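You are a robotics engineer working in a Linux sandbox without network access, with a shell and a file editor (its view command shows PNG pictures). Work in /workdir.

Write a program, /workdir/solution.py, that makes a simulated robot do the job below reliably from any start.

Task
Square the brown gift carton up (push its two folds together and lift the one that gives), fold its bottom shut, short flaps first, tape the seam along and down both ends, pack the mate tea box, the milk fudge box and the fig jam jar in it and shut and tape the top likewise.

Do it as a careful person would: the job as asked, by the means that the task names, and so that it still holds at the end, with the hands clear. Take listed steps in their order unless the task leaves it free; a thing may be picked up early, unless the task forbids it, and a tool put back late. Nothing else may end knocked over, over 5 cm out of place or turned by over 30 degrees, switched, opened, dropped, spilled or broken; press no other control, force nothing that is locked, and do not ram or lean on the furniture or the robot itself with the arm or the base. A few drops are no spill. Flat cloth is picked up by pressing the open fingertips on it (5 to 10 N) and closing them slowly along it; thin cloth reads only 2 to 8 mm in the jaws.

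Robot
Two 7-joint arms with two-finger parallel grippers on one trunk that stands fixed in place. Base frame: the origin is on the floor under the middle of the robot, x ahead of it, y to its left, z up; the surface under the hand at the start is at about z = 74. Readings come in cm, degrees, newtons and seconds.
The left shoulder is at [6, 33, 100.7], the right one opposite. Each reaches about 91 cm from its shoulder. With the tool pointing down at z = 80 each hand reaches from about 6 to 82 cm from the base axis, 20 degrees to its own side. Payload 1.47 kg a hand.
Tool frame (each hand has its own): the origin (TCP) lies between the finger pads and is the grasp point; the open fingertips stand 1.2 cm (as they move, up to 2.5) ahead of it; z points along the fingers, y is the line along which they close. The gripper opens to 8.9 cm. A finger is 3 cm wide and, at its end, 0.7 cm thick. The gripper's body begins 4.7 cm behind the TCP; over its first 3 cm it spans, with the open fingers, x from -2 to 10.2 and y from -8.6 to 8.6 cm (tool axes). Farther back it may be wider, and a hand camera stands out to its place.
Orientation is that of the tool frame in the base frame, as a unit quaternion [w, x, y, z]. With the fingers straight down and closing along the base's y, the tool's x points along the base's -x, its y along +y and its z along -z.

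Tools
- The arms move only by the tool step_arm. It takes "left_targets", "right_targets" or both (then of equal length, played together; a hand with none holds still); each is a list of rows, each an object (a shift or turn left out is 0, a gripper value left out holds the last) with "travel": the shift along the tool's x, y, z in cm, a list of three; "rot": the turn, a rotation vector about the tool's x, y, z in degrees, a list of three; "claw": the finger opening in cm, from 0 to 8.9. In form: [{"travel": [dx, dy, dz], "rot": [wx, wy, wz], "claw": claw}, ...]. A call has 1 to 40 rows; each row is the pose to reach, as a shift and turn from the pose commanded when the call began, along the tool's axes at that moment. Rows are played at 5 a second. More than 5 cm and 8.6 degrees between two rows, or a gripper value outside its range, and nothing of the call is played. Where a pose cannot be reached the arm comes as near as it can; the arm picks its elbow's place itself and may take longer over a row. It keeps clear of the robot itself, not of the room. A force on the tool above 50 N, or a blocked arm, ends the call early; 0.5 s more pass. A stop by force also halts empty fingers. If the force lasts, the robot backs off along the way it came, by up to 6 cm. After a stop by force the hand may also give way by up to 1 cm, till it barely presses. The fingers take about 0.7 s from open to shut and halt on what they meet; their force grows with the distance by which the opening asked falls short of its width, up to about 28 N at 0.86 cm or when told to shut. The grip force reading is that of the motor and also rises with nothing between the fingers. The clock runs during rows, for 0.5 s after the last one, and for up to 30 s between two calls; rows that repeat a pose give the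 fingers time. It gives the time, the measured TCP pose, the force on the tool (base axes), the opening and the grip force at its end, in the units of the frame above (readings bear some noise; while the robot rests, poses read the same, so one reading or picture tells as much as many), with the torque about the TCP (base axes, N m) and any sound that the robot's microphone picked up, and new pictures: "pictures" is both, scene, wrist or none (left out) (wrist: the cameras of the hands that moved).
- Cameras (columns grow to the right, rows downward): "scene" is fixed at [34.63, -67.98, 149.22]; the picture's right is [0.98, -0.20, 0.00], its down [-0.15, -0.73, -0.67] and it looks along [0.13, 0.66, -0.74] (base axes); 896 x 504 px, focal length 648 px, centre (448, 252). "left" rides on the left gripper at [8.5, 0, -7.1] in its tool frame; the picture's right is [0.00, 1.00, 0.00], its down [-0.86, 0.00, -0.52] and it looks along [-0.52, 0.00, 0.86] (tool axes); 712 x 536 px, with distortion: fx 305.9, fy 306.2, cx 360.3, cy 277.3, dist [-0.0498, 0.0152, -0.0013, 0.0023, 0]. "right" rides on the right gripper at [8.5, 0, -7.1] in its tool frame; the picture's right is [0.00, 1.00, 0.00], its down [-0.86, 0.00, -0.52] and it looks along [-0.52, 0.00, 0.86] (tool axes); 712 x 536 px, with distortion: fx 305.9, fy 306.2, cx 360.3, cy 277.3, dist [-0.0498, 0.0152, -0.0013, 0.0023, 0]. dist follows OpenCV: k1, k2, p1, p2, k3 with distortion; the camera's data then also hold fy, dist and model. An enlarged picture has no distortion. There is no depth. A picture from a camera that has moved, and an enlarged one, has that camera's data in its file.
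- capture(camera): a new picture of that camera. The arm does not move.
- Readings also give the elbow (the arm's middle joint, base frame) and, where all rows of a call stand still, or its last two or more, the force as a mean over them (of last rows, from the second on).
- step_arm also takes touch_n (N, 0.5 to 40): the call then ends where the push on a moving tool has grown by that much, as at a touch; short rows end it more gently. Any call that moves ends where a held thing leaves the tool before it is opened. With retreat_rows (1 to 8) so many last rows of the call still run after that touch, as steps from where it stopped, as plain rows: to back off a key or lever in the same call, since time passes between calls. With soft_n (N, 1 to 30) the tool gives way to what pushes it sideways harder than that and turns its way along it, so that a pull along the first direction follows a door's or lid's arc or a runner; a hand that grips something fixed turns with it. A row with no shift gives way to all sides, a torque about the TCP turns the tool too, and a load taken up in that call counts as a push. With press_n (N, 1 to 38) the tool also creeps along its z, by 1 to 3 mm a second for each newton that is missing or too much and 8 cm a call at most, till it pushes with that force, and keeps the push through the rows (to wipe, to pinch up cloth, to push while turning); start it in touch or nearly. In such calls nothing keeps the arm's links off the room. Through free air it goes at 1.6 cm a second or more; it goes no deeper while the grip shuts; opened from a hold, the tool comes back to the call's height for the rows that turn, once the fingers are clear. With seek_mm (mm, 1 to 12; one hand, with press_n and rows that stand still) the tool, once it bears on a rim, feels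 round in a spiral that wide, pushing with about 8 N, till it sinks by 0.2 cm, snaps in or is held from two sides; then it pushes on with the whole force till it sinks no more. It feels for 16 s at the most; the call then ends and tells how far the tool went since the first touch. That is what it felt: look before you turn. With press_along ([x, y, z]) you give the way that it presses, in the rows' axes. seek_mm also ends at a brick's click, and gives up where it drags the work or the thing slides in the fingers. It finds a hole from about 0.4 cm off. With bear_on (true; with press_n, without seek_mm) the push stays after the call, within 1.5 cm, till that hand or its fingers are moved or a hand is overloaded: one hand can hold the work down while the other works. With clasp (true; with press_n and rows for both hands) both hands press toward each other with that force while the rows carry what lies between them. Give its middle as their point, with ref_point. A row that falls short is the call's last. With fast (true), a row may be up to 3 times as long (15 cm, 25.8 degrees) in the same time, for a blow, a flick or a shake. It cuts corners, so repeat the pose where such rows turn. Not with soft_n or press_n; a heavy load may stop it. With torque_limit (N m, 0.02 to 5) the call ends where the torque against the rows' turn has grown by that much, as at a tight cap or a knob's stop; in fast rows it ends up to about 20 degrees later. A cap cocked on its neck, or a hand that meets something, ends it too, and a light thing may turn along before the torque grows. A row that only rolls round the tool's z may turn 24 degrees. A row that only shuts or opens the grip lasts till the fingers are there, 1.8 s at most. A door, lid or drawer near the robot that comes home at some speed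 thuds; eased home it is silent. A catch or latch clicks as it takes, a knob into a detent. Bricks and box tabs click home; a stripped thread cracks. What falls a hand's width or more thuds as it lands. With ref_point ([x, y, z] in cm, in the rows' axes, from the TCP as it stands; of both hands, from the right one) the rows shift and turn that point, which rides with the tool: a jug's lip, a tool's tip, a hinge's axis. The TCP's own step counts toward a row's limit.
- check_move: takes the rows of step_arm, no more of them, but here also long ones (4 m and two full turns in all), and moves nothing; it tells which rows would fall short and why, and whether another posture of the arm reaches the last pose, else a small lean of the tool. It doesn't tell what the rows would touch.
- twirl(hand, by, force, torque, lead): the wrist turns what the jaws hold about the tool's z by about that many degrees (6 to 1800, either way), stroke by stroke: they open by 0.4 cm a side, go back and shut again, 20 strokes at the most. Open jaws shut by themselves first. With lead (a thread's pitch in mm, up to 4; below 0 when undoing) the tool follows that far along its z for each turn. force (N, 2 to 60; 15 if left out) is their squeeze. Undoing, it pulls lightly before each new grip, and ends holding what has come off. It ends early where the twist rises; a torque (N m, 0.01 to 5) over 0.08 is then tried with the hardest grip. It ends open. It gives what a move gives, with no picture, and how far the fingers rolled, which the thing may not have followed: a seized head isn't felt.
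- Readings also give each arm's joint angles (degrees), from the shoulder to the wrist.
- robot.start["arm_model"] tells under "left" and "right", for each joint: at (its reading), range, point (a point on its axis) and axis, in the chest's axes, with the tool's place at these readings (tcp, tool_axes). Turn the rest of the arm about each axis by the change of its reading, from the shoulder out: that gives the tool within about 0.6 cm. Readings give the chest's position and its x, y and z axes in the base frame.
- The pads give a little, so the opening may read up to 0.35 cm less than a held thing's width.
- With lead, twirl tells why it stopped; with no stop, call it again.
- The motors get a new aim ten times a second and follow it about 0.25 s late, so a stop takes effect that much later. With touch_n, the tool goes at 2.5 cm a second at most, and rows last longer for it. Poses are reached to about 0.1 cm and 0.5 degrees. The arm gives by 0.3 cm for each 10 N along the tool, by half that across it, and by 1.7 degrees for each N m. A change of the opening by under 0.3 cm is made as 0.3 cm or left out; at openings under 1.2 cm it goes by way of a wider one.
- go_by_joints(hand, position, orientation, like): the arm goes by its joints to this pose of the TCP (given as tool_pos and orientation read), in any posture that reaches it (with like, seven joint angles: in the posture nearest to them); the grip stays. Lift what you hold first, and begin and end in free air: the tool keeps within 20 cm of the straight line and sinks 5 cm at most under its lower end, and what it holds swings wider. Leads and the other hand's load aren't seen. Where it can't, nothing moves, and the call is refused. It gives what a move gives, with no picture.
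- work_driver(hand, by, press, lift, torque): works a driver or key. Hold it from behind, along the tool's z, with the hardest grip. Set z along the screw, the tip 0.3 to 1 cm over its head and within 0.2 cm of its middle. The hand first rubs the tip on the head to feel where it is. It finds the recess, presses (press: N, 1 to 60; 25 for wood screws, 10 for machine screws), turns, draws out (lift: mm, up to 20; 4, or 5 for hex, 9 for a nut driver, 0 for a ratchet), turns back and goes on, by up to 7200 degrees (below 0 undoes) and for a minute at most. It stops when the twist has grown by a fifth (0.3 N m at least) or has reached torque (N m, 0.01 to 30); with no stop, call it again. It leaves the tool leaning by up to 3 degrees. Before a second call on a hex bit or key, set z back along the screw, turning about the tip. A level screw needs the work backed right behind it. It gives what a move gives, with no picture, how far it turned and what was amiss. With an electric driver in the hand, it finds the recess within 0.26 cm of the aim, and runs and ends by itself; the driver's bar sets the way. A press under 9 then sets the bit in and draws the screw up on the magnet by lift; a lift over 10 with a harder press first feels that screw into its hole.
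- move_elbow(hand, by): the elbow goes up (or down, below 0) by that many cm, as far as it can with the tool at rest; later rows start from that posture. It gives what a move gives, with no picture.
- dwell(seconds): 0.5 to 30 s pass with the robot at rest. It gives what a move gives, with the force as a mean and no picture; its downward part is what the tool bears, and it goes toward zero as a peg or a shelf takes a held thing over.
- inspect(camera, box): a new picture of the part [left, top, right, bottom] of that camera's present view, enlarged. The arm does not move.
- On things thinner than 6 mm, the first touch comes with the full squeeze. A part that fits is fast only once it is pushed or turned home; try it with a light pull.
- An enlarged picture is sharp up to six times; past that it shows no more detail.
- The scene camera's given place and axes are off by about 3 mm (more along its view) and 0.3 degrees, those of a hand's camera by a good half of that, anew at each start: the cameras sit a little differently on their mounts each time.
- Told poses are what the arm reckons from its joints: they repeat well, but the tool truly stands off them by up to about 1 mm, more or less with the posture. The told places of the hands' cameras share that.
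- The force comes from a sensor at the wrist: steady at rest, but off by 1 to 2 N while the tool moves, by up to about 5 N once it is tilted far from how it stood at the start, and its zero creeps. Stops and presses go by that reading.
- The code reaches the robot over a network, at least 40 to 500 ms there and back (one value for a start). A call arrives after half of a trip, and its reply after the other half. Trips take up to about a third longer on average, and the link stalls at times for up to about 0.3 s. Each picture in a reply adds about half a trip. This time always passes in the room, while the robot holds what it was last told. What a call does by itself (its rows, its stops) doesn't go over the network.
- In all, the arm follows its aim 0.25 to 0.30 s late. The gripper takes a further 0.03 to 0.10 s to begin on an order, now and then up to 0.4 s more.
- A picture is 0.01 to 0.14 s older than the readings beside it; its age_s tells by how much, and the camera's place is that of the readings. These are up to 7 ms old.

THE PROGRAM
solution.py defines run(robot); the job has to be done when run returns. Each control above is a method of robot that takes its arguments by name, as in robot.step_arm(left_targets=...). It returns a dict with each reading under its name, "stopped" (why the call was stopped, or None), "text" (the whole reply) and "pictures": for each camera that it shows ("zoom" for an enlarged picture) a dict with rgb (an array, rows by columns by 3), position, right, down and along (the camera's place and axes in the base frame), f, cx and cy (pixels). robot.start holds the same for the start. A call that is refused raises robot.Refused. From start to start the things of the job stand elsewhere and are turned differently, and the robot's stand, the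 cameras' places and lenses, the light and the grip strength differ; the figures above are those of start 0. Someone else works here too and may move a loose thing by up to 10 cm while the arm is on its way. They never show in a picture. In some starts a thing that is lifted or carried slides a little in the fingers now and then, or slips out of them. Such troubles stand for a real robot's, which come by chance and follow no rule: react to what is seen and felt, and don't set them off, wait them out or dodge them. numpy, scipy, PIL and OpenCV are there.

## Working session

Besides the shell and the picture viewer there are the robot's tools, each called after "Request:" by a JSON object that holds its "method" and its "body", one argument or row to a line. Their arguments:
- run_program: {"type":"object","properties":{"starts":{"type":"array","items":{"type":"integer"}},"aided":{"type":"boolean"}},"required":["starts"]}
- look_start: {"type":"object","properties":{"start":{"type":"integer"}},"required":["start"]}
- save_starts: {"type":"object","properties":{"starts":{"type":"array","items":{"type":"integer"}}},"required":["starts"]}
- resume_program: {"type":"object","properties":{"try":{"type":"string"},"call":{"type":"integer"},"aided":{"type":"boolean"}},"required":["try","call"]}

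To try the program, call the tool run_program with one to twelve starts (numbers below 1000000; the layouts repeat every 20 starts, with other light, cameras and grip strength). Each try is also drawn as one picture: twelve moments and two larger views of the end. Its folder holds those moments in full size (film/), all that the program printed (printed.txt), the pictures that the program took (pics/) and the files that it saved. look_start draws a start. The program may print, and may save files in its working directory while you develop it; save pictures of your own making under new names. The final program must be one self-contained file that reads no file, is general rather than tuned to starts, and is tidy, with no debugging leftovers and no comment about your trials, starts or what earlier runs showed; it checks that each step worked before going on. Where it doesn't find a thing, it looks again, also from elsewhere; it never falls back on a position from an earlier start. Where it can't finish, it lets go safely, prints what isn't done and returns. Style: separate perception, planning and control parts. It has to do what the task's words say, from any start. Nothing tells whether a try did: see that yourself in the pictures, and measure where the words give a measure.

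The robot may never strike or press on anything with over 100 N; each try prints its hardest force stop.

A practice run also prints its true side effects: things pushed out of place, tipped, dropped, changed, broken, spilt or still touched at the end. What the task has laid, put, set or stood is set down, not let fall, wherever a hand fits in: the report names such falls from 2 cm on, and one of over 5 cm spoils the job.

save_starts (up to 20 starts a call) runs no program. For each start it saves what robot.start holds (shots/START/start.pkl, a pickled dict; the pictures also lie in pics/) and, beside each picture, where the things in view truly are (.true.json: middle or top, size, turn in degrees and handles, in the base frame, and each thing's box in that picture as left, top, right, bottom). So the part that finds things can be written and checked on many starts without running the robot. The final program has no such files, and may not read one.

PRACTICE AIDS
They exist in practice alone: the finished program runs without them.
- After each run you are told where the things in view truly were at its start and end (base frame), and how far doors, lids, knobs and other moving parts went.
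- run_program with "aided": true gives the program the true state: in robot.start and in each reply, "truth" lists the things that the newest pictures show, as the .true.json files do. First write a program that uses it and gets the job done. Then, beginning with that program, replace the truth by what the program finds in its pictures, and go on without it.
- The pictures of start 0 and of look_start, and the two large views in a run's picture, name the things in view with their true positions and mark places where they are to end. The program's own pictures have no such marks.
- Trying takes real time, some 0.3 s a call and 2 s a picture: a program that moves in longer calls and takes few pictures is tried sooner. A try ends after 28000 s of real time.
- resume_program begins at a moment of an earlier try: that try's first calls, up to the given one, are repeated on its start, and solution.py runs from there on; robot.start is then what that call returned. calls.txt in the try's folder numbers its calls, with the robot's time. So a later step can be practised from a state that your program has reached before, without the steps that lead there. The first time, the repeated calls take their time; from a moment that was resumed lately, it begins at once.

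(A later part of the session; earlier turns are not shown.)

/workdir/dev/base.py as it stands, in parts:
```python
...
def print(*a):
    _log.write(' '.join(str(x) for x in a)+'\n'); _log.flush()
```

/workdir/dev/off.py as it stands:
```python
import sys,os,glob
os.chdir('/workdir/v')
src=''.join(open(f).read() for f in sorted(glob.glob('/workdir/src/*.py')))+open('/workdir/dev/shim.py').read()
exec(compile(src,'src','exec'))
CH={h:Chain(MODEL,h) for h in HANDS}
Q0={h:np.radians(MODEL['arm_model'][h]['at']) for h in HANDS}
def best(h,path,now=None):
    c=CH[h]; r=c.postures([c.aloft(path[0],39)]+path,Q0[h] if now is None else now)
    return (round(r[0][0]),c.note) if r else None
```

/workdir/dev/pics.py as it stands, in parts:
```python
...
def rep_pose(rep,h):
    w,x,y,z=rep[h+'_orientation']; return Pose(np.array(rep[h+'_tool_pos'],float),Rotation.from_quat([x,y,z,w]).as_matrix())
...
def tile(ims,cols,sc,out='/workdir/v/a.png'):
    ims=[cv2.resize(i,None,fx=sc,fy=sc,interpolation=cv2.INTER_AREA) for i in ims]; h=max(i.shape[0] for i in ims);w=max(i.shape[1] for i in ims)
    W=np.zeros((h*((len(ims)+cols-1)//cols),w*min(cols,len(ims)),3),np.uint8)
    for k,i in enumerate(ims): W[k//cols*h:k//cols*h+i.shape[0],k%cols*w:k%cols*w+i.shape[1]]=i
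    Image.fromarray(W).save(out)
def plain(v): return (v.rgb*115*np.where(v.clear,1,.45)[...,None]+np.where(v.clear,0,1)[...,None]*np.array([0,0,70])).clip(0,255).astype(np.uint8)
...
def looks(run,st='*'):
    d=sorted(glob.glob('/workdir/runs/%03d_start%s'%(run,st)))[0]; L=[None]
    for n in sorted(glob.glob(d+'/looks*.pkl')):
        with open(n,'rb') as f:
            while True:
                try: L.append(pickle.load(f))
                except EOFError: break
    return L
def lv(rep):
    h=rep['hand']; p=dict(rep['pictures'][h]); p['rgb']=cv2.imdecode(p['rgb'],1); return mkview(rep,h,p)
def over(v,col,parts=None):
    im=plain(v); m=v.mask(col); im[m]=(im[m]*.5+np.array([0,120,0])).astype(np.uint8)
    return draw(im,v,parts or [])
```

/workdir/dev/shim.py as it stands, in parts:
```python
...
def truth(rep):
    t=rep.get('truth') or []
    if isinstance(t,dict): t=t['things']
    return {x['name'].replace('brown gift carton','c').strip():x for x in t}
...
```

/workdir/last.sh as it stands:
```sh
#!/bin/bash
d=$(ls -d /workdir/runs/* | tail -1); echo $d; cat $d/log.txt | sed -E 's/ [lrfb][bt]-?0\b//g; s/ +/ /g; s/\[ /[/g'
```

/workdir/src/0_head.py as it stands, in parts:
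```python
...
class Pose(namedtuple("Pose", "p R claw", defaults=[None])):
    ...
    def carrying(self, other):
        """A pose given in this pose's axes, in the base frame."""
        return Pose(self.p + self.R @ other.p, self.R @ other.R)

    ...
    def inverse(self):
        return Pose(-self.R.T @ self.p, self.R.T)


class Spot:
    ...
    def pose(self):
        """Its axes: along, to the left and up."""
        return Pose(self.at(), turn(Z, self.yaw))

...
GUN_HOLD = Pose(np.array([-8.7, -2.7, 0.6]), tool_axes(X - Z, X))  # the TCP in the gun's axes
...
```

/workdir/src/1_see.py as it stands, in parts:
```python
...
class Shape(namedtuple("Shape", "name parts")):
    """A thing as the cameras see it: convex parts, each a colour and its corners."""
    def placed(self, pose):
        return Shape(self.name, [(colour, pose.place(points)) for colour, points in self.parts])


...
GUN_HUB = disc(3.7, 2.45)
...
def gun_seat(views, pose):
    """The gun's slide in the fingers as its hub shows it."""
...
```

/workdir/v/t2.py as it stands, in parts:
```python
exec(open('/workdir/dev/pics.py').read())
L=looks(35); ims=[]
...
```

```bash
cd /workdir && sed -n 340,640p src/4_job.py
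```

```text
        grasp = good_grasp(name, good, heading)
        ferry = good_ferry(rig.chains["left"], name, good, heading, spot, turning)
        rig.move(left=grasp.moved(7 * Z).opened(width + 2.6), hold=1)
        if rig.move(left=grasp, step=1, touch=5):
            raise Trouble("the fingers came down on the " + name)
        rig.grip("left", width - 0.6)
        way = [grasp.moved(2 * Z)]
        try:
            for leg in (ferry[:1], ferry[1:]):
                self.expect_held("left", width, name)
                rig.move(left=leg, step=3, twist=7, hold=1)
                way += leg
            state(rig, "ferried")  #D
            rig.views("left")  #D
            self.expect_held("left", width, name)
            self.stow(name, spot)
        except Trouble:
            self.lay_back("left", way[::-1], width, width + 2.6)
            raise

    def stow(self, name, spot):
        """Lead the held good into the carton, set it down, and come out the same way."""
        rig, path = self.rig, stow_path(name, spot)
        foot, passed = TABLE + STOWS[name].grip, path[:1]
        try:
            for pose in path[1:]:
                if rig.move(left=pose, step=1.5, twist=5, touch=7):
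                    state(rig, "bump")  #D
                    raise Trouble("the way into the carton is blocked")
                passed.append(pose)
            rig.move(left=path[-1].moved(-3 * Z), step=0.15, touch=3)
            trace("   put %.2f" % (rig.aim["left"].p[2] - foot))  #D
            rig.shift(0.1 * Z, "left")
            rig.grip("left", GOODS[name][1] + 0.9)
            rig.settle("left")
            passed = [pose.moved(Z * max(0, foot + 6.4 - pose.p[2])) for pose in passed]
        finally:
            rig.move(left=passed[::-1], step=2, twist=6)


# ======================================================================================
# The job: its steps, each with a look before and a check after
# ======================================================================================
class Job:
    def __init__(self, robot):
        self.rig = Rig(robot)
        self.hands = Hands(self.rig)
        self.surveyed = False
        self.seen = []
        self.gun_home = None  # where the gun was taken from, till it is seen to be back

    @property
    def site(self):
        return self.hands.site

    def steps(self):
        def seal(end, top):
            return [(f"shut the {end} and tape one half", self.shut_and_tape, top),
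                    ("see the tape gun back in its place", self.tidy_gun),
                    (f"turn it round and tape the {end}'s other half", self.tape_other_half, top),
                    ("see the tape gun back in its place", self.tidy_gun)]

        return ([("square the carton up", self.square_up), ("stand it bottom up", self.stand_up)]
                + seal("bottom", BOTTOM_UP)
                + [("lay it on its side", self.lay_down), ("set it upright", self.set_upright)]
                + [("pack the " + name, self.pack, name) for name in GOODS]
                + seal("top", TOP_UP))

    def run(self):
        steps = self.steps()
        steps = steps[FIRST:LAST]  #D
        while steps and self.attempt(*steps[0]):
            steps.pop(0)
        try:
            self.hands.let_seam_go(BOTTOM_UP)
            self.watch()
        except (Trouble, self.rig.robot.Refused) as trouble:
            print("The hands could not be parked:", trouble)
        print("Not done: " + "; ".join(step[0] for step in steps) if steps else "The job is done.")

    def attempt(self, title, step, *arguments):
        """Run a step till it ends without trouble, five times at most."""
        for count in range(5):
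            trace("==", title, "t%.0f call %d" % (self.rig.reply["time"], CALLS[0]))  #D
            try:
                step(count, *arguments)
                return True
            except (Trouble, self.rig.robot.Refused) as trouble:
                print(f"Trying to {title}: {trouble}")
                state(self.rig, "TROUBLE %s" % trouble)  #D
                self.hands.withdraw(*HANDS[self.hands.holding_seam:])
        return False

    # ---- looking ----------------------------------------------------------------------
    def watch(self, nearer=0):
        """Park the free hands where they see the carton; tells which they are."""
        free = HANDS[self.hands.holding_seam:]
        self.rig.post(**{hand: watch_pose(self.site, hand, nearer) for hand in free})
        return free

    def find_carton(self, *locators):
        """Look for the carton in several states: the index of the best fit, and what it found."""
        for nearer in (0, 9, -6):
            self.seen = self.rig.views(*self.watch(nearer))
            results = [locate(self.seen) for locate in locators]
            index = int(np.argmax([score for _, score in results]))
            report("carton", results[index][0], [score for _, score in results])  #D
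            if results[index][1] >= GOOD_MATCH:
                self.watch()
                return index, results[index][0]
        raise Trouble("the carton is not seen as it should be")

    def as_tube(self, angle):
        return lambda views: locate_tube(views, self.site, angle)

    def as_open(self, top):
        return lambda views: locate_open(views, self.site, top)

    def as_shape(self, shape):
        def locate(views):
            spot, score = locate_carton(views, shape, self.site)
            return seam_left(spot), score
        return locate

    def find(self, shapes, hand, yaws, allowed, stations):
        """Look for a thing from one station after the other: which of its shapes shows, and where."""
        best = GOOD_MATCH, None, None
        for station in stations:
            self.rig.post(**{hand: station})
            self.seen = self.rig.views(hand)
            for key, shape in shapes.items():
                spot, score = search(self.seen, shape, yaws, allowed)
                if score > 0.5: report(shape.name + " " + key, spot, [score])  #D
                best = max(best, (score, key, spot), key=lambda one: one[0])
                if score > SURE_MATCH:
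                    return key, spot
        if not best[1]:
            raise Trouble(f"the {shape.name} is not found")
        return best[1:]

    def confirm(self, shape, spot, *hands):
        """A last look from close by, as the thing may have been moved meanwhile."""
        again, score = refine(self.rig.views(*hands), shape, spot, (14, 6, 3.5))
        report("close " + shape.name, again, [score])  #D
        if score < GOOD_MATCH - 0.2 or again.distance(spot) > 2:
            raise Trouble(f"the {shape.name} is no longer where it was")
        return again

    def off_site(self, spot):
        return spot.distance(self.site) > 2.5 or abs(spot.yaw - self.site.yaw) > 6

    def find_open(self, top):
        """The carton with its flaps up, brought back to the site if it has left it."""
        _, (spot, flaps) = self.find_carton(self.as_open(top))
        if self.off_site(spot):
            self.hands.carry([side_clasp(spot, top), side_clasp(self.site, top)])
            _, (spot, flaps) = self.find_carton(self.as_open(top))
        return spot, flaps

    # ---- squaring up and turning over ---------------------------------------------------
    def square_up(self, count):
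        states = [self.as_tube(angle) for angle in ((2, 40, 88) if count else (2,))]
        _, (spot, angle) = self.find_carton(*states)
        if not self.surveyed:
            self.hands.site, self.surveyed = choose_site(*free_room(self.seen, spot)), True
            trace("   site", self.site, free_room(self.seen, spot))  #D
        if angle < 78:
            angle = angle if angle > 8 else 2
            self.hands.reach_folds(spot, angle)
            if count < 3:
                self.confirm(tube(angle), spot, *HANDS)
            self.hands.square_up(spot, angle, 17 + 3 * count)
            _, (spot, angle) = self.find_carton(self.as_tube(88), self.as_tube(2))
        if not 78 <= angle < 102:
            raise Trouble("it has not stayed square")

    def stand_up(self, count):
        states = self.as_tube(88), self.as_open(BOTTOM_UP)
        stands, (spot, angle) = self.find_carton(*states)
        if not stands and self.off_site(spot):
            spot = Spot(*spot.at(-15 * cos(angle) / sin(angle))[:2], spot.yaw)
            self.hands.carry([top_clasp(place, 2 * LYING, place.yaw, LONG) for place in (spot, self.site)])
            stands, (spot, angle) = self.find_carton(*states)
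        if not stands:
            self.hands.roll(STAND_UP, Spot(*spot.at(-11 * cos(angle) / sin(angle))[:2], spot.yaw))
            if not self.find_carton(*states)[0]:
                raise Trouble("it does not stand")

    def quarter_roll(self, roll, before, after):
        states = self.as_shape(before), self.as_shape(after)
        rolled, spot = self.find_carton(*states)
        if not rolled:
            self.hands.roll(roll, spot)
            if not self.find_carton(*states)[0]:
                raise Trouble("it has not gone over")

    def lay_down(self, count):
        self.quarter_roll(LAY_DOWN, standing(BOTTOM_UP), ON_ITS_SIDE)

    def set_upright(self, count):
        self.quarter_roll(SET_UPRIGHT, ON_ITS_SIDE, standing(TOP_UP, (0, 0)))

    # ---- sealing an end -----------------------------------------------------------------
    def shut_and_tape(self, count, top):
        if not self.hands.holding_seam:
            spot, flaps = self.find_open(top)
            if max(flaps) < 25:
                self.hands.fold_short_flaps(spot, top)
            self.hands.fold_long_flaps(spot, top, max(flaps) < 25)
        self.tape(top)

    def tape_other_half(self, count, top):
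        if not self.hands.holding_seam:
            self.hands.hold_seam(self.turn_round(top), top)
        self.tape(top)

    def tape(self, top):
        """With the left hand on the seam: tape its right half, unless that is taped."""
        _, spot = self.find_carton(self.as_shape(standing(top)))
        trace("   tape", tape_cover(self.seen, spot, top).round(1))  #D
        if tape_cover(self.seen, spot, top)[:10].min() < 0.5:
            home = self.find_gun()
            self.hands.reach_gun(home, spot, top)
            self.gun_home = self.confirm(gun_shape("flat"), home, "right")
            self.hands.tape_half(self.gun_home, spot, top)
            _, spot = self.find_carton(self.as_shape(standing(top)))
            trace("   tape", tape_cover(self.seen, spot, top).round(1))  #D
            if tape_cover(self.seen, spot, top)[:10].min() < 0.5:
                raise Trouble("the tape has gaps")
        self.hands.let_seam_go(top)

    def tidy_gun(self, count):
        self.find_gun()

    def find_gun(self):
        """The gun lying flat. If it has slipped from the hand, it is first set right and laid home."""
        shapes, hands = {rest: gun_shape(rest) for rest in GUN_RESTS}, self.hands
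        stations = [watch_pose(self.site, "right")] + [overhead_pose(*xy) for xy in ((42, -60), (56, -56), (42, -40))]
        for _ in range(6):
            rest, spot = self.find(shapes, "right", range(0, 360, 10), on_table(-90, -15), stations)
            home = self.gun_home or spot
            if rest not in ("flat", "upside down"):
                hands.topple_gun(spot, rest)
            elif spot.distance(home) > 4 or abs((spot.yaw - home.yaw + 180) % 360 - 180) > 15:
                paths = gun_shifts(spot, rest, home, self.site)
                hands.relay("right", "tape gun", GUN_WIDTH, self.rig.easiest("right", paths))
            elif rest != "flat":
                hands.relay("right", "tape gun", GUN_WIDTH, gun_righting(spot))
            else:
                self.gun_home = None
                return Spot(spot.x, spot.y, (spot.yaw + 180) % 360 - 180)
        raise Trouble("the tape gun does not come to lie flat")

    def turn_round(self, top):
        """Turn the carton till the taped half of its seam lies on the left."""
        for _ in range(6):
            _, spot = self.find_carton(self.as_shape(standing(top)))
            seam = tape_cover(self.seen, spot, top)[3:]
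            by = self.site.yaw - spot.yaw + 180 * (seam[:4].mean() > seam[-4:].mean() + 0.4)
            if abs(by) < 90 and not self.off_site(spot):
                return spot
            self.hands.carry(swivel_stroke(spot, self.site, top, by))
        raise Trouble("it has not come round")

    # ---- packing ------------------------------------------------------------------------
    def pack(self, count, name):
        spot, _ = self.find_open(TOP_UP)
        stations = [overhead_pose(54, 14), overhead_pose(38, 22), peek_pose(64, 8)]

        def yaws(name):
            return [0] if name == "jam jar" else range(0, 180, 30)

        _, good = self.find({name: LOOKS[name]}, "left", yaws(name), on_table(spot.y + 12, 50), stations)
        obstacles = [(spot, LONG, SHORT, TOP_UP + FLAP)]
        for other in list(GOODS)[list(GOODS).index(name) + 1:]:
            place, score = search(self.seen, LOOKS[other], yaws(other), on_table(spot.y + 12, 50))
            if score >= GOOD_MATCH:
                obstacles.append((place, *GOODS[other]))
        plans = plan_pick(self.rig.chains["left"], self.rig.joints("left"), name, good, spot, obstacles)
        if not plans:
            raise Trouble("it is out of reach")
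        plan = plans[count // 2 % len(plans)]
        self.hands.reach_good(name, good, spot, plan)
        close = self.confirm(LOOKS[name], good, "left")
        self.hands.pack(name, Spot(close.x, close.y, good.yaw if name == "jam jar" else close.yaw), spot, plan)
        self.rig.post(left=peek_pose(spot.x, spot.y + 2))
        self.rig.views("left")  #D


def run(robot):
    robot = rigged(robot)  #D
    Job(robot).run()
```

```bash
cd /workdir; for s in 3 19; do echo "## $s"; cat runs/041_start$s/log.txt | sed -E 's/ [lrfb][bt]-?0\b//g; s/ +/ /g; s/\[ /[/g' | grep -n -B14 -A8 'short' | cut -c1-420 | head -70; done
```

```text
## 3
100-== pack the jam jar t1225 call 653
101- #79 carton (45.71 -21.02 88.0) [2. 1.] [0.72] err -0.39 0.23 -1.0 RW88 LW88
102- #80 jam jar jam jar (46.84 11.61 12.7) [0.89] err 0.04 0.01 4.7 tilt 0 z77.0
103- #81 close jam jar (46.70 11.48 30.8) [0.59] err -0.10 -0.12 22.8 tilt 0 z77.0
104- put 1.18
105-== shut the top and tape one half t1300 call 693
106- #85 carton (45.72 -21.02 88.0) [1. 1.] [0.7] err -0.38 0.24 -1.0 RW88 LW88
107- #86 carton (45.53 -21.39 88.6) [0.81] err -0.56 -0.14 -0.4 RW88 BW92 LW88
108- tape [1.5 0.1 -0. 0. -0. -0.1 -0.1 -0. -0. -0. -0. 0. 0. 0. 0. ]
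109- #87 tape gun flat (46.19 -57.42 11.6) [0.88] err 
110- #88 close tape gun (46.74 -57.37 11.8) [0.87] err 0.39 -0.02 0.8 tilt 0 z76.9
111- seat [17.8 -42.7 -28.7] 0.63
112- found [-0.3 -10.05 2.23] [0.4 0.6 -1.4]
113- seat [12.1 -46.3 -37. ] 0.63
114: short right [-10.28 -58.39 115.76] [-7.43 -57.12 116.89] [[-2.0, -90.2, -52.9, 91.6, 175.6, -94.8, -44.4]] []
115:TROUBLE a hand fell short of its pose t1466 call 772 L F[-0.6 1.2 10.8] g0.00 R F[-0.6 -1. -0.4] g6.48 RW88 BW92 LW88 lb90 rb90 fb90 bb90 lt90 rt90 ft90 bt90 | [37.4, -21.1, 79.2] y89.0 t90
116-== shut the top and tape one half t1466 call 772
117- #92 carton (45.55 -21.48 88.3) [0.81] err -0.55 -0.23 -0.7 RW88 BW92 LW88
118- tape [1.6 0.2 0. -0. -0. -0.1 -0.1 -0.1 -0. -0. 0. 0. 0. 0. 0. ]
119-TROUBLE the tape gun is not found t1498 call 800 L F[-0.5 1. 10.6] g0.00 R F[-0.5 -0.9 0.3] g8.87 RW88 BW92 LW88 rb90 fb90 lt90 rt90 ft90 bt90 | [37.4, -21.1, 79.2] y89.0 t90
120-== shut the top and tape one half t1498 call 800
121- #97 carton (45.58 -21.50 88.3) [0.81] err -0.52 -0.25 -0.7 RW88 BW92 LW88
122- tape [1.7 0.2 0. 0. -0. -0.1 -0.1 -0. -0. -0. -0. -0. 0. 0. 0. ]
123-TROUBLE the tape gun is not found t1528 call 828 L F[-0.5 1.2 10.7] g0.00 R F[-0.3 -0.6 0.1] g8.87 RW88 BW92 LW88 rb90 fb90 lt90 rt90 ft90 bt90 | [37.4, -21.1, 79.2] y89.0 t90
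## 19
12- squeezed -0.33 8.2
13- set down [array([0.3 , 0.58, 0.16]), array([0.07, -0.53, 0.2 ])] [-0.2 2.1 0.8] [0.3 -2.6 0.3]
14- #12 carton (46.09 -15.23 89.4) [7. 0.] [0.46 0.73] err -0.01 -0.33 -0.6 
15-== shut the bottom and tape one half t189 call 117
16- #14 carton (46.10 -15.20 89.5) [7. 0.] [0.73] err 0.00 -0.30 -0.5 
17- #15 carton (46.29 -14.88 88.5) [0.77] err -0.21 -0.18 -1.5 bt3
18- tape [-0. -0. -0. 0.1 0. 0.1 0. -0. 0. -0.1 -0. -0. 0. 0. 0. ]
19- #16 tape gun flat (46.39 -46.88 10.4) [0.88] err 
20- #17 close tape gun (46.57 -47.01 10.4) [0.86] err 0.39 -0.00 0.4 tilt 0 z76.9
21- seat [0.1 0.1 2.6] 0.89
22- found [-0.36 -9.7 1.07] [0.4 0.3 0.7]
23- seat [4.8 -43.4 -33.6] 0.63
24- seat [8.8 -41.7 -29.2] 0.64
25- seat [10.8 -43.4 -27.4] 0.61
26: short right [27.83 -53.2 121.62] [-3.03 -38.14 107.71] [[-66.3, -77.7, -64.4, 133.0, -175.4, -94.1, -52.9]] []
27:TROUBLE a hand fell short of its pose t346 call 195 L F[-0.5 2.2 11.4] g0.00 R F[-0.1 -0.3 0.3] g6.51 RW89 BW91 LW89 lb90 rb90 fb90 bb90 rt2 ft-1 bt3 | [37.7, -14.7, 87.6] y-90.0 t90
28-== shut the bottom and tape one half t346 call 195
29- #23 carton (46.30 -14.79 88.5) [0.77] err -0.10 -0.09 -1.5 rt2
30- tape [0.2 1.9 1.9 1.2 1.1 1. 0.9 0.9 0.9 -0. -0. 0. 0. 0. 0. ]
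31-TROUBLE the tape gun is not found t376 call 223 L F[-0.4 1.1 11.3] g0.00 R F[0.2 -0.5 0.1] g8.88 RW89 BW91 LW89 lb90 rb90 fb90 bb90 rt1 ft-1 | [37.7, -14.7, 87.6] y-90.0 t90
32-== shut the bottom and tape one half t376 call 223
33- #28 carton (46.27 -14.79 88.6) [0.77] err -0.13 -0.09 -1.4 
34- tape [0.2 1.9 1.9 1.2 1.1 1. 1. 0.9 0.9 -0. -0. 0. 0. 0. 0. ]
35-TROUBLE the tape gun is not found t401 call 251 L F[-0.2 1.1 11.1] g0.00 R F[0.2 -0.4 -0.1] g8.88 RW89 BW91 LW89 lb90 rb90 fb90 bb90 rt1 ft-1 | [37.7, -14.7, 87.6] y-90.0 t90
```

```bash
cd /workdir && cat > /tmp/a.py <<'E'
exec(open('/workdir/dev/pics.py').read())
ims=[]
for st,ids in ((3,(89,90,91)),(19,(18,19,20))):
    L=looks(41,st)
    for i in ids:
        v=lv(L[i]); pose=rep_pose(L[i],'right')
        seat,sc=gun_seat([v],pose); T=truth(L[i])
        print(st,i,seat,sc,L[i]['right_finger_gap'],[ (t['centre'],t['yaw'],t['tilt']) for k,t in T.items() if 'gun' in k])
        im=over(v,'red',Shape('h',[('red',GUN_HUB)]).placed(pose.carrying(GUN_HOLD.inverse())))
        ims.append(im)
tile(ims,3,0.7)
E
python3 /tmp/a.py; for s in 1 2 3 5 6 7 8 10 11 19; do echo $s $(grep seat runs/041_start$s/log.txt | sed -E 's/ +/ /g; s/seat//' | tr -d '\n' | cut -c1-600); done
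```

```text
3 89 [-0.03 -0.16 -0.51 -0.09] 0.89478296 2.19 [([43.0, -59.1, 76.9], 12.0, 0)]
3 90 [ 17.82 -42.89 -29.23  -3.11] 0.6327542 2.19 [([44.4, -45.2, 92.7], 88.0, 90)]
3 91 [ 12.03 -46.45 -37.53  -2.98] 0.6290686 2.19 [([9.6, -48.6, 99.5], 35.0, 116)]
19 18 [ 0.02 -0.25 -0.21 -0.09] 0.8965893 2.21 [([42.9, -48.5, 76.9], 10.0, 0)]
19 19 [ 0.08 -0.17  2.39 -0.03] 0.8939315 2.21 [([45.7, -43.6, 111.6], 83.0, 92)]
19 20 [  4.86 -43.69 -33.81   0.43] 0.6324023 2.56 [([45.8, -37.4, 91.4], 94.0, 88)]
1 [0. 0. 0.3] 0.89 [ 0.1 -0.1 0.7] 0.89 [0.1 0.1 1.3] 0.89 [0. 0. 1.2] 0.89
2 [0.1 0.1 0.6] 0.89 [0.1 0.1 1.1] 0.89 [0.1 0. 1.1] 0.89 [0.1 0.1 1.3] 0.89 [-0. 0.2 0.7] 0.89 [0. 0.1 0.9] 0.89 [0.1 0. 1. ] 0.89 [0. 0.1 1.1] 0.89 [0.1 0.1 0.4] 0.89 [0.1 0.1 0.6] 0.89 [0. 0.1 0.8] 0.89 [0. 0.1 0.8] 0.89 [0. 0.1 0.3] 0.89 [0.1 0. 0.6] 0.89 [0.1 0.1 0.6] 0.89 [0.1 0.1 0.7] 0.89
3 [0. 0.1 0.6] 0.89 [0.1 0.1 1.1] 0.89 [0.1 0. 1.3] 0.89 [0.1 0. 1.2] 0.89 [0. 0.2 0.8] 0.89 [0.1 0. 1.2] 0.89 [0.2 0.1 1.7] 0.89 [0.1 0.1 1.8] 0.89 [ 17.8 -42.7 -28.7] 0.63 [ 12.1 -46.3 -37. ] 0.63
5 [0. 0.2 1. ] 0.89 [0. 0.1 1.7] 0.89 [0. 0.1 1.8] 0.89 [0. 0.1 1.7] 0.89 [0. 0.2 0.8] 0.89 [-0. 0.1 1.5] 0.89 [0. 0.1 1.5] 0.89 [0. 0.1 1.3] 0.89 [-0. 0.1 0.9] 0.9 [0. 0.1 1.3] 0.89 [0. 0.1 1.5] 0.89 [0. 0.1 1.5] 0.89 [0.1 0.1 0.9] 0.9 [0.1 0.1 1.4] 0.89 [0.1 0.1 1.5] 0.89 [0. 0.2 1.5] 0.89
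6 [0. 0. 0.3] 0.9 [0. 0. 0.9] 0.89 [0.1 0.1 1.2] 0.89 [0. 0. 1.1] 0.89 [0.1 0. 0.5] 0.9 [0. 0. 0.9] 0.89 [0. 0.1 1. ] 0.89 [0.1 0. 1. ] 0.89
7 [0.1 0.1 0.2] 0.89 [0.1 0. 0.3] 0.89 [0.1 0.1 0.9] 0.89 [0.1 0.1 0.9] 0.89 [0.1 0. 0. ] 0.89 [0.2 0. 0.3] 0.89 [0.1 0.1 0.7] 0.89 [0.1 0.1 0.5] 0.89 [0.1 0.1 3.2] 0.89 [0.3 0.1 3.7] 0.89 [0.2 0.1 3.8] 0.89 [0.2 0.1 3.8] 0.89 [0.1 0.1 0.6] 0.89 [0.1 0.1 0.8] 0.89 [0.1 0.1 1.2] 0.89 [0.1 0.1 0.9] 0.89
8 [-0.1 0. 0.7] 0.9 [-0. 0. 1.1] 0.89 [-0. 0.1 1.3] 0.89 [-0. 0.1 1.2] 0.89 [-0.1 -1.8 -2.8] 0.9 [-0. 0. 2.9] 0.89 [0.1 0. 3.3] 0.89 [0.7 0.1 4.3] 0.9 [0.6 0.1 4.2] 0.9 [0.6 0. 1.4] 0.89 [ 0.6 -0. 1.7] 0.89 [0.6 0. 1.9] 0.89 [0.6 0. 1.8] 0.89 [0. 0. 0.9] 0.9 [0.1 0. 1.4] 0.89 [0.1 0.1 1.7] 0.89 [0.1 0.1 1.6] 0.89
10 [0.1 0.1 0.6] 0.89 [0.1 0.1 1.1] 0.89 [0.2 0.1 1.1] 0.89 [0.1 0.1 0.9] 0.89 [0. 0.2 0.8] 0.89 [0.1 0.1 1.4] 0.89 [0.1 0.1 1.4] 0.89 [0.1 0.1 1.5] 0.89 [0.1 0.1 0.5] 0.9 [0.1 0. 0.8] 0.89 [0.2 0. 0.9] 0.89 [0.2 0. 0.9] 0.89 [0.1 0.1 0.5] 0.89 [0.1 0.1 1.2] 0.89 [0.1 0.1 1. ] 0.89 [0.1 0.1 1.1] 0.89
11 [0.1 0.1 0.3] 0.9 [0.2 0. 0.5] 0.89 [0.2 0.1 0.9] 0.89 [ 0.2 -0. 0.6] 0.89 [0.4 0.2 3.4] 0.9 [0.4 0.2 3.7] 0.89 [0.4 0.2 4.1] 0.9 [0.5 0.2 4.1] 0.9
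19 [0.1 0.1 2.6] 0.89 [ 4.8 -43.4 -33.6] 0.63 [ 8.8 -41.7 -29.2] 0.64 [ 10.8 -43.4 -27.4] 0.61
```

View /workdir/v/a.png

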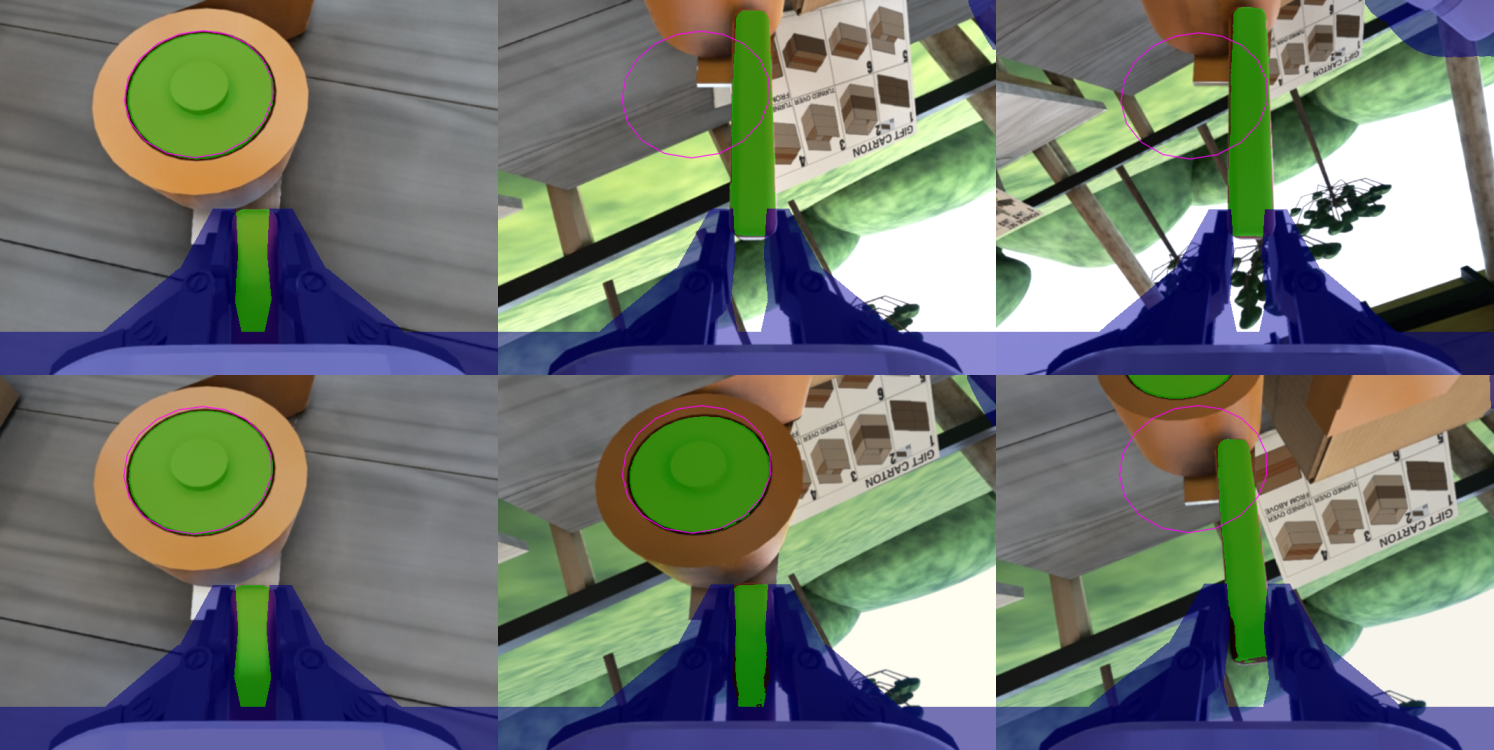

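```bash
cd /workdir && sed -n 170,196p runs/041_start19/calls.txt | cut -c1-260; cat runs/041_start19/printed.txt | head -20; sed -n 750,772p runs/041_start3/calls.txt | cut -c1-260; cat runs/041_start3/printed.txt | head
```

```text
170 298.9 s step_arm
171 302.1 s step_arm
172 304.0 s step_arm
173 304.1 s capture
174 313.0 s step_arm
175 314.7 s step_arm
176 314.9 s capture
177 316.7 s step_arm
178 317.8 s step_arm
179 321.4 s step_arm
180 322.3 s step_arm
181 324.2 s step_arm
182 325.3 s step_arm
183 330.2 s step_arm
184 331.0 s step_arm
185 331.2 s capture
186 337.1 s step_arm
187 337.2 s capture
188 339.5 s step_arm
189 339.7 s capture
190 342.4 s step_arm
191 345.1 s step_arm
192 346.0 s step_arm
193 346.2 s capture
194 346.4 s capture
195 346.6 s capture
196 347.8 s step_arm
Trying to shut the bottom and tape one half: a hand fell short of its pose
Trying to shut the bottom and tape one half: the tape gun is not found
Trying to shut the bottom and tape one half: the tape gun is not found
Trying to shut the bottom and tape one half: the tape gun is not found
Trying to shut the bottom and tape one half: the tape gun is not found
Not done: shut the bottom and tape one half; see the tape gun back in its place; turn it round and tape the bottom's other half; see the tape gun back in its place; lay it on its side; set it upright; pack the tea box; pack the fudge box; pack the jam jar; shut the top and tape one half; see the tape gun back in its place; turn it round and tape the top's other half; see the tape gun back in its place
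750 1427.0 s capture
751 1428.4 s step_arm
752 1431.6 s step_arm
753 1433.7 s step_arm
754 1434.0 s capture
755 1443.0 s step_arm
756 1444.0 s step_arm
757 1444.2 s capture
758 1447.9 s step_arm
759 1449.1 s step_arm
760 1450.6 s step_arm
761 1451.5 s step_arm
762 1453.5 s step_arm
763 1454.7 s step_arm
764 1459.7 s step_arm
765 1460.7 s step_arm
766 1460.9 s capture
767 1463.5 s step_arm
768 1465.5 s step_arm
769 1466.4 s step_arm
770 1466.7 s capture
771 1467.0 s capture
772 1467.4 s capture
Trying to turn it round and tape the bottom's other half: a move was stopped: stopped in row 15 (right hand): the held thing left the tool; the commanded pose is now the measured one
Trying to pack the jam jar: the way into the carton is blocked
Trying to pack the jam jar: the way into the carton is blocked
Trying to shut the top and tape one half: a hand fell short of its pose
Trying to shut the top and tape one half: the tape gun is not found
Trying to shut the top and tape one half: the tape gun is not found
Trying to shut the top and tape one half: the tape gun is not found
Trying to shut the top and tape one half: the tape gun is not found
Not done: shut the top and tape one half; see the tape gun back in its place; turn it round and tape the top's other half; see the tape gun back in its place
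```

```bash
cd /workdir && for s in 6 11; do echo "## $s"; cat runs/041_start$s/log.txt | sed -E 's/ [lrfb][bt]-?[0-9]+\b//g; s/ +/ /g; s/\[ /[/g' | sed -n '/pack the tea/,$p' | cut -c1-200 | head -50; done
```

```text
## 6
== pack the tea box t1067 call 494
 #56 carton (45.64 -18.51 88.6) [4. -1.] [0.82] err -0.46 0.25 -0.4 RW88 LW88
 #57 tea box tea box (60.07 10.99 116.0) [0.76] err -0.43 0.09 -0.0 tilt 0 z76.0
 #58 close tea box (60.63 10.61 114.9) [0.74] err 0.13 -0.29 -1.1 tilt 0 z76.0
 put 0.76
== pack the fudge box t1143 call 527
 #62 carton (45.64 -18.51 88.6) [4. -1.] [0.82] err -0.46 0.25 -0.4 RW88 LW88
 #63 fudge box fudge box (59.98 27.22 95.2) [0.78] err -0.12 0.32 0.2 tilt 0 z75.5
 #64 close fudge box (60.31 27.22 94.9) [0.89] err 0.21 0.32 -0.1 tilt 0 z75.5
 put 0.73
== pack the jam jar t1227 call 565
 #68 carton (45.63 -18.52 88.6) [4. -1.] [0.81] err -0.47 0.23 -0.4 RW88 LW88
 #69 jam jar jam jar (50.61 22.08 11.1) [0.89] err -0.29 0.28 -66.9 tilt 0 z77.0
 #70 close jam jar (50.80 21.56 38.3) [0.89] err -0.10 -0.24 -39.7 tilt 0 z77.0
 laid back [-0.04 0.14 0.07] 5.28
TROUBLE the way into the carton is blocked t1319 call 604 L F[1.7 -0.1 0.4] g7.95 R F[0.9 1.3 0.7] g8.88 RW88 BW92 LW88 | [37.3, -18.6, 79.2] y89.0 t90
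== pack the jam jar t1331 call 606
 #73 carton (45.61 -18.49 88.6) [4. -1.] [0.81] err -0.39 0.27 -0.4 RW88 LW88
 #74 jam jar jam jar (50.49 22.26 7.0) [0.89] err -0.31 0.16 -72.0 tilt 0 z77.0
 #75 close jam jar (50.69 21.82 18.1) [0.89] err -0.11 -0.28 -60.9 tilt 0 z77.0
 laid back [-0.05 0.09 0.03] 5.28
TROUBLE the way into the carton is blocked t1420 call 645 L F[1.5 -0.1 0.4] g7.95 R F[0.5 1.5 1. ] g8.88 RW88 BW92 LW88 | [37.3, -18.6, 79.2] y89.0 t90
== pack the jam jar t1432 call 647
 #78 carton (45.62 -18.49 88.6) [4. -1.] [0.81] err -0.38 0.27 -0.4 RW88 LW88
 #79 jam jar jam jar (50.33 22.31 3.6) [0.89] err -0.27 0.31 -75.4 tilt 0 z77.0
 #80 close jam jar (51.00 22.03 15.1) [0.51] err 0.40 0.03 -63.9 tilt 0 z77.0
 laid back [0.04 0.12 0.01] 5.41
TROUBLE the way into the carton is blocked t1517 call 685 L F[1.3 -0.5 0. ] g8.03 R F[0.4 1.6 1.1] g8.88 RW88 BW92 LW88 | [37.3, -18.6, 79.2] y89.0 t90
== pack the jam jar t1529 call 687
 #83 carton (45.54 -18.50 88.6) [4. -1.] [0.81] err -0.45 0.26 -0.4 RW88 LW88
 #84 jam jar jam jar (50.36 22.24 -0.5) [0.89] err -0.34 0.24 -79.5 tilt 0 z77.0
 #85 close jam jar (51.02 22.02 13.8) [0.52] err 0.32 0.02 -65.2 tilt 0 z77.0
 laid back [0.02 0.04 0.06] 5.36
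TROUBLE the way into the carton is blocked t1616 call 725 L F[1.7 -0.3 0.1] g8.03 R F[0.3 1.9 0.9] g8.88 RW88 BW92 LW88 | [37.2, -18.6, 79.2] y89.0 t90
== pack the jam jar t1628 call 727
 #88 carton (45.50 -18.49 88.6) [4. -1.] [0.81] err -0.40 0.26 -0.4 RW88 LW88
 #89 jam jar jam jar (50.39 22.13 -0.2) [0.89] err -0.31 0.23 -79.2 tilt 0 z77.0
 #90 close jam jar (51.03 21.74 13.7) [0.73] err 0.33 -0.16 -65.3 tilt 0 z77.0
 laid back [0.08 -0.07 0.05] 5.28
TROUBLE the way into the carton is blocked t1714 call 765 L F[1.8 -0.3 -0.5] g7.95 R F[0.5 1.7 0.8] g8.88 RW88 BW92 LW88 | [37.1, -18.5, 79.2] y89.0 t90
## 11
== pack the tea box t850 call 460
 #52 carton (45.77 -17.81 90.2) [1. 2.] [0.73] err -0.33 -0.21 0.2 
 #53 tea box tea box (42.99 26.56 136.3) [0.83] err -0.11 -0.24 0.3 tilt 0 z76.0
 #54 close tea box (43.23 26.71 136.2) [0.78] err 0.13 -0.09 0.2 tilt 0 z76.0
 put 1.41
== pack the fudge box t913 call 492
 #58 carton (45.78 -17.86 90.2) [1. 2.] [0.72] err -0.32 -0.26 0.2 
 #59 fudge box fudge box (52.78 11.64 7.6) [0.87] err 0.08 -0.26 0.6 tilt 0 z75.5
 #60 close fudge box (52.73 12.04 7.2) [0.87] err 0.03 0.14 0.2 tilt 0 z75.5
 put 0.71
== pack the jam jar t983 call 530
 #64 carton (45.76 -17.88 90.2) [1. 2.] [0.73] err -0.34 -0.28 0.2 
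 #66 jam jar jam jar (38.68 14.12 2.7) [0.89] err 0.08 -0.28 44.7 tilt 0 z77.0
 #67 close jam jar (38.64 14.43 9.2) [0.9] err 0.04 0.03 51.2 tilt 0 z77.0
 laid back [-0.1 0.05 0.07] 5.37
TROUBLE the way into the carton is blocked t1071 call 575 L F[0.3 -0.7 -0.2] g7.99 R F[0. 1. -0.2] g8.88 RW89 BW91 LW89 | [37.4, -17.6, 79.2] y90.0 t90
== pack the jam jar t1081 call 577
 #70 carton (45.76 -17.88 90.2) [1. 1.] [0.74] err -0.34 -0.28 0.2 
 #71 jam jar jam jar (38.46 14.34 -3.8) [0.5] err -0.04 -0.16 33.2 tilt 0 z77.0
 #72 jam jar jam jar (38.58 14.27 8.9) [0.89] err 0.08 -0.23 45.9 tilt 0 z77.0
 #73 close jam jar (38.58 14.55 28.5) [0.9] err 0.08 0.05 65.5 tilt 0 z77.0
 laid back [-0.1 0.03 0.64] 5.29
TROUBLE the way into the carton is blocked t1166 call 622 L F[0.1 -0.6 -0.2] g7.97 R F[0.3 0.9 -0.1] g8.88 RW89 BW91 LW89 | [37.4, -17.6, 79.2] y90.0 t90
== pack the jam jar t1176 call 624
 #76 carton (45.72 -17.89 89.7) [6. 1.] [0.72] err -0.38 -0.29 -0.3 
 #78 jam jar jam jar (38.50 14.29 5.0) [0.89] err 0.10 -0.31 39.0 tilt 0 z77.0
 #79 close jam jar (38.52 14.54 18.2) [0.89] err 0.12 -0.06 52.2 tilt 0 z77.0
 laid back [-0.02 0.1 0.02] 5.4
TROUBLE the way into the carton is blocked t1263 call 669 L F[-0.2 -0.8 -0.3] g8.05 R F[0.3 1. -0.3] g8.88 RW89 BW91 LW89 | [37.4, -17.6, 79.2] y90.0 t90
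== pack the jam jar t1273 call 671
 #82 carton (45.78 -17.88 90.2) [1. 1.] [0.74] err -0.32 -0.28 0.2 
 #83 jam jar jam jar (38.44 14.49 -3.4) [0.51] err -0.06 -0.21 30.6 tilt 0 z77.0
 #84 jam jar jam jar (38.57 14.39 1.6) [0.89] err 0.07 -0.31 35.6 tilt 0 z77.0
 #85 close jam jar (38.57 14.68 18.6) [0.9] err 0.07 -0.02 52.6 tilt 0 z77.0
TROUBLE a move was stopped: stopped in row 4 (left hand): the held thing left the tool; the commanded pose is now the measured one t1314 call 704 L F[0. -0.8 0.2] g8.05 R F[-0.1 1.1 -0.8] g8.88 RW89 B
== pack the jam jar t1324 call 706
 #87 carton (45.77 -17.84 90.2) [1. 2.] [0.73] err -0.33 -0.24 0.2 
 #88 jam jar jam jar (38.48 14.33 9.7) [0.5] err -0.02 -0.27 42.7 tilt 0 z77.0
 #89 jam jar jam jar (38.62 14.30 9.5) [0.89] err 0.12 -0.30 42.5 tilt 0 z77.0
 #90 close jam jar (38.58 14.52 21.8) [0.89] err 0.08 -0.08 54.8 tilt 0 z77.0
 laid back [-0.01 0.11 0.06] 5.37
TROUBLE the way into the carton is blocked t1410 call 751 L F[-0.3 -0.7 -0.2] g8.05 R F[0.1 1. -0.5] g8.88 RW89 BW91 LW89 | [37.4, -17.6, 79.2] y90.0 t90
```

```bash
cd /workdir && sed -n 585,604p runs/041_start6/calls.txt | tr '\n' ';'; echo; sed -n 555,575p runs/041_start11/calls.txt | tr '\n' ';'; echo; cat > /tmp/a.py <<'E'
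exec(open('/workdir/dev/pics.py').read())
ims=[]
for st,ids in ((6,(66,71)),(11,(62,68)),(2,(None,)),(10,(None,))):
    L=looks(41,st)
    if ids[0] is None:
        ids=[i for i in range(1,len(L)) if L[i]['hand']=='left' and abs(L[i]['left_tool_pos'][1]+15)<12 and L[i]['left_finger_gap']>8 and L[i]['time']>900][-1:]
    for i in ids:
        v=lv(L[i]); T=truth(L[i])
        print(st,i,L[i]['left_tool_pos'],[ (k[:9],t['centre'],t['yaw'],t['tilt']) for k,t in T.items() if 'box' in k or 'jar' in k or k=='c'])
        ims.append(plain(v))
tile(ims,3,0.75)
E
python3 /tmp/a.py
```

```text
585 1264.7 s step_arm;586 1266.9 s step_arm;587 1268.8 s step_arm;588 1277.0 s step_arm;589 1277.5 s capture;590 1282.2 s step_arm;591 1285.9 s step_arm;592 1288.0 s step_arm;593 1289.9 s step_arm;594 1291.8 s step_arm;595 1294.0 s step_arm;596 1299.3 s step_arm;597 1308.3 s step_arm;598 1310.1 s step_arm;599 1315.7 s step_arm;600 1318.0 s step_arm;601 1319.4 s step_arm;602 1319.9 s capture;603 1320.6 s capture;604 1321.4 s capture;
555 1017.9 s step_arm;556 1021.5 s step_arm;557 1023.4 s step_arm;558 1025.0 s step_arm;559 1032.6 s step_arm;560 1032.9 s capture;561 1037.2 s step_arm;562 1040.7 s step_arm;563 1042.5 s step_arm;564 1044.1 s step_arm;565 1045.6 s step_arm;566 1047.5 s step_arm;567 1052.3 s step_arm;568 1061.0 s step_arm;569 1063.0 s step_arm;570 1068.1 s step_arm;571 1069.9 s step_arm;572 1071.0 s step_arm;573 1071.3 s capture;574 1071.7 s capture;575 1072.0 s capture;
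6 66 [41.27, -17.22, 103.86] [('c', [37.4, -18.6, 79.2], 89.0, 90), ('mate tea ', [45.6, -24.5, 76.7], 89.0, 0), ('milk fudg', [45.3, -12.1, 76.2], 121.0, 0), ('fig jam j', [50.9, 21.8, 77.0], -102.0, 0)]
6 71 [44.1, -19.68, 100.22] [('c', [37.4, -18.6, 79.2], 89.0, 90), ('mate tea ', [45.6, -24.5, 76.7], 89.0, 0), ('milk fudg', [45.3, -12.1, 76.2], 121.0, 0), ('fig jam j', [44.1, -20.1, 98.7], 42.0, 10)]
11 62 [41.44, -16.56, 103.76] [('c', [37.4, -17.6, 79.2], 90.0, 90), ('mate tea ', [45.7, -24.1, 76.7], -90.0, 0), ('milk fudg', [45.5, -12.0, 76.2], -57.0, 0), ('fig jam j', [38.6, 14.4, 77.0], -42.0, 0)]
11 68 [44.34, -19.14, 100.05] [('c', [37.4, -17.6, 79.2], 90.0, 90), ('mate tea ', [45.7, -24.1, 76.7], -90.0, 0), ('milk fudg', [45.5, -12.0, 76.2], -57.0, 0), ('fig jam j', [44.4, -19.3, 98.6], 103.0, 9)]
2 72 [41.49, -19.74, 103.87] [('c', [37.3, -21.3, 79.2], 89.0, 90), ('mate tea ', [46.0, -26.6, 76.7], -90.0, 0), ('milk fudg', [45.8, -15.0, 76.2], 122.0, 0), ('fig jam j', [41.0, -19.1, 77.6], -102.0, 6)]
10 69 [36.07, -16.11, 103.91] [('c', [31.9, -17.3, 79.2], 89.0, 90), ('mate tea ', [40.5, -22.8, 76.7], -91.0, 0), ('milk fudg', [40.4, -11.6, 76.2], -58.0, 0), ('fig jam j', [35.6, -15.4, 77.6], -35.0, 5)]
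```

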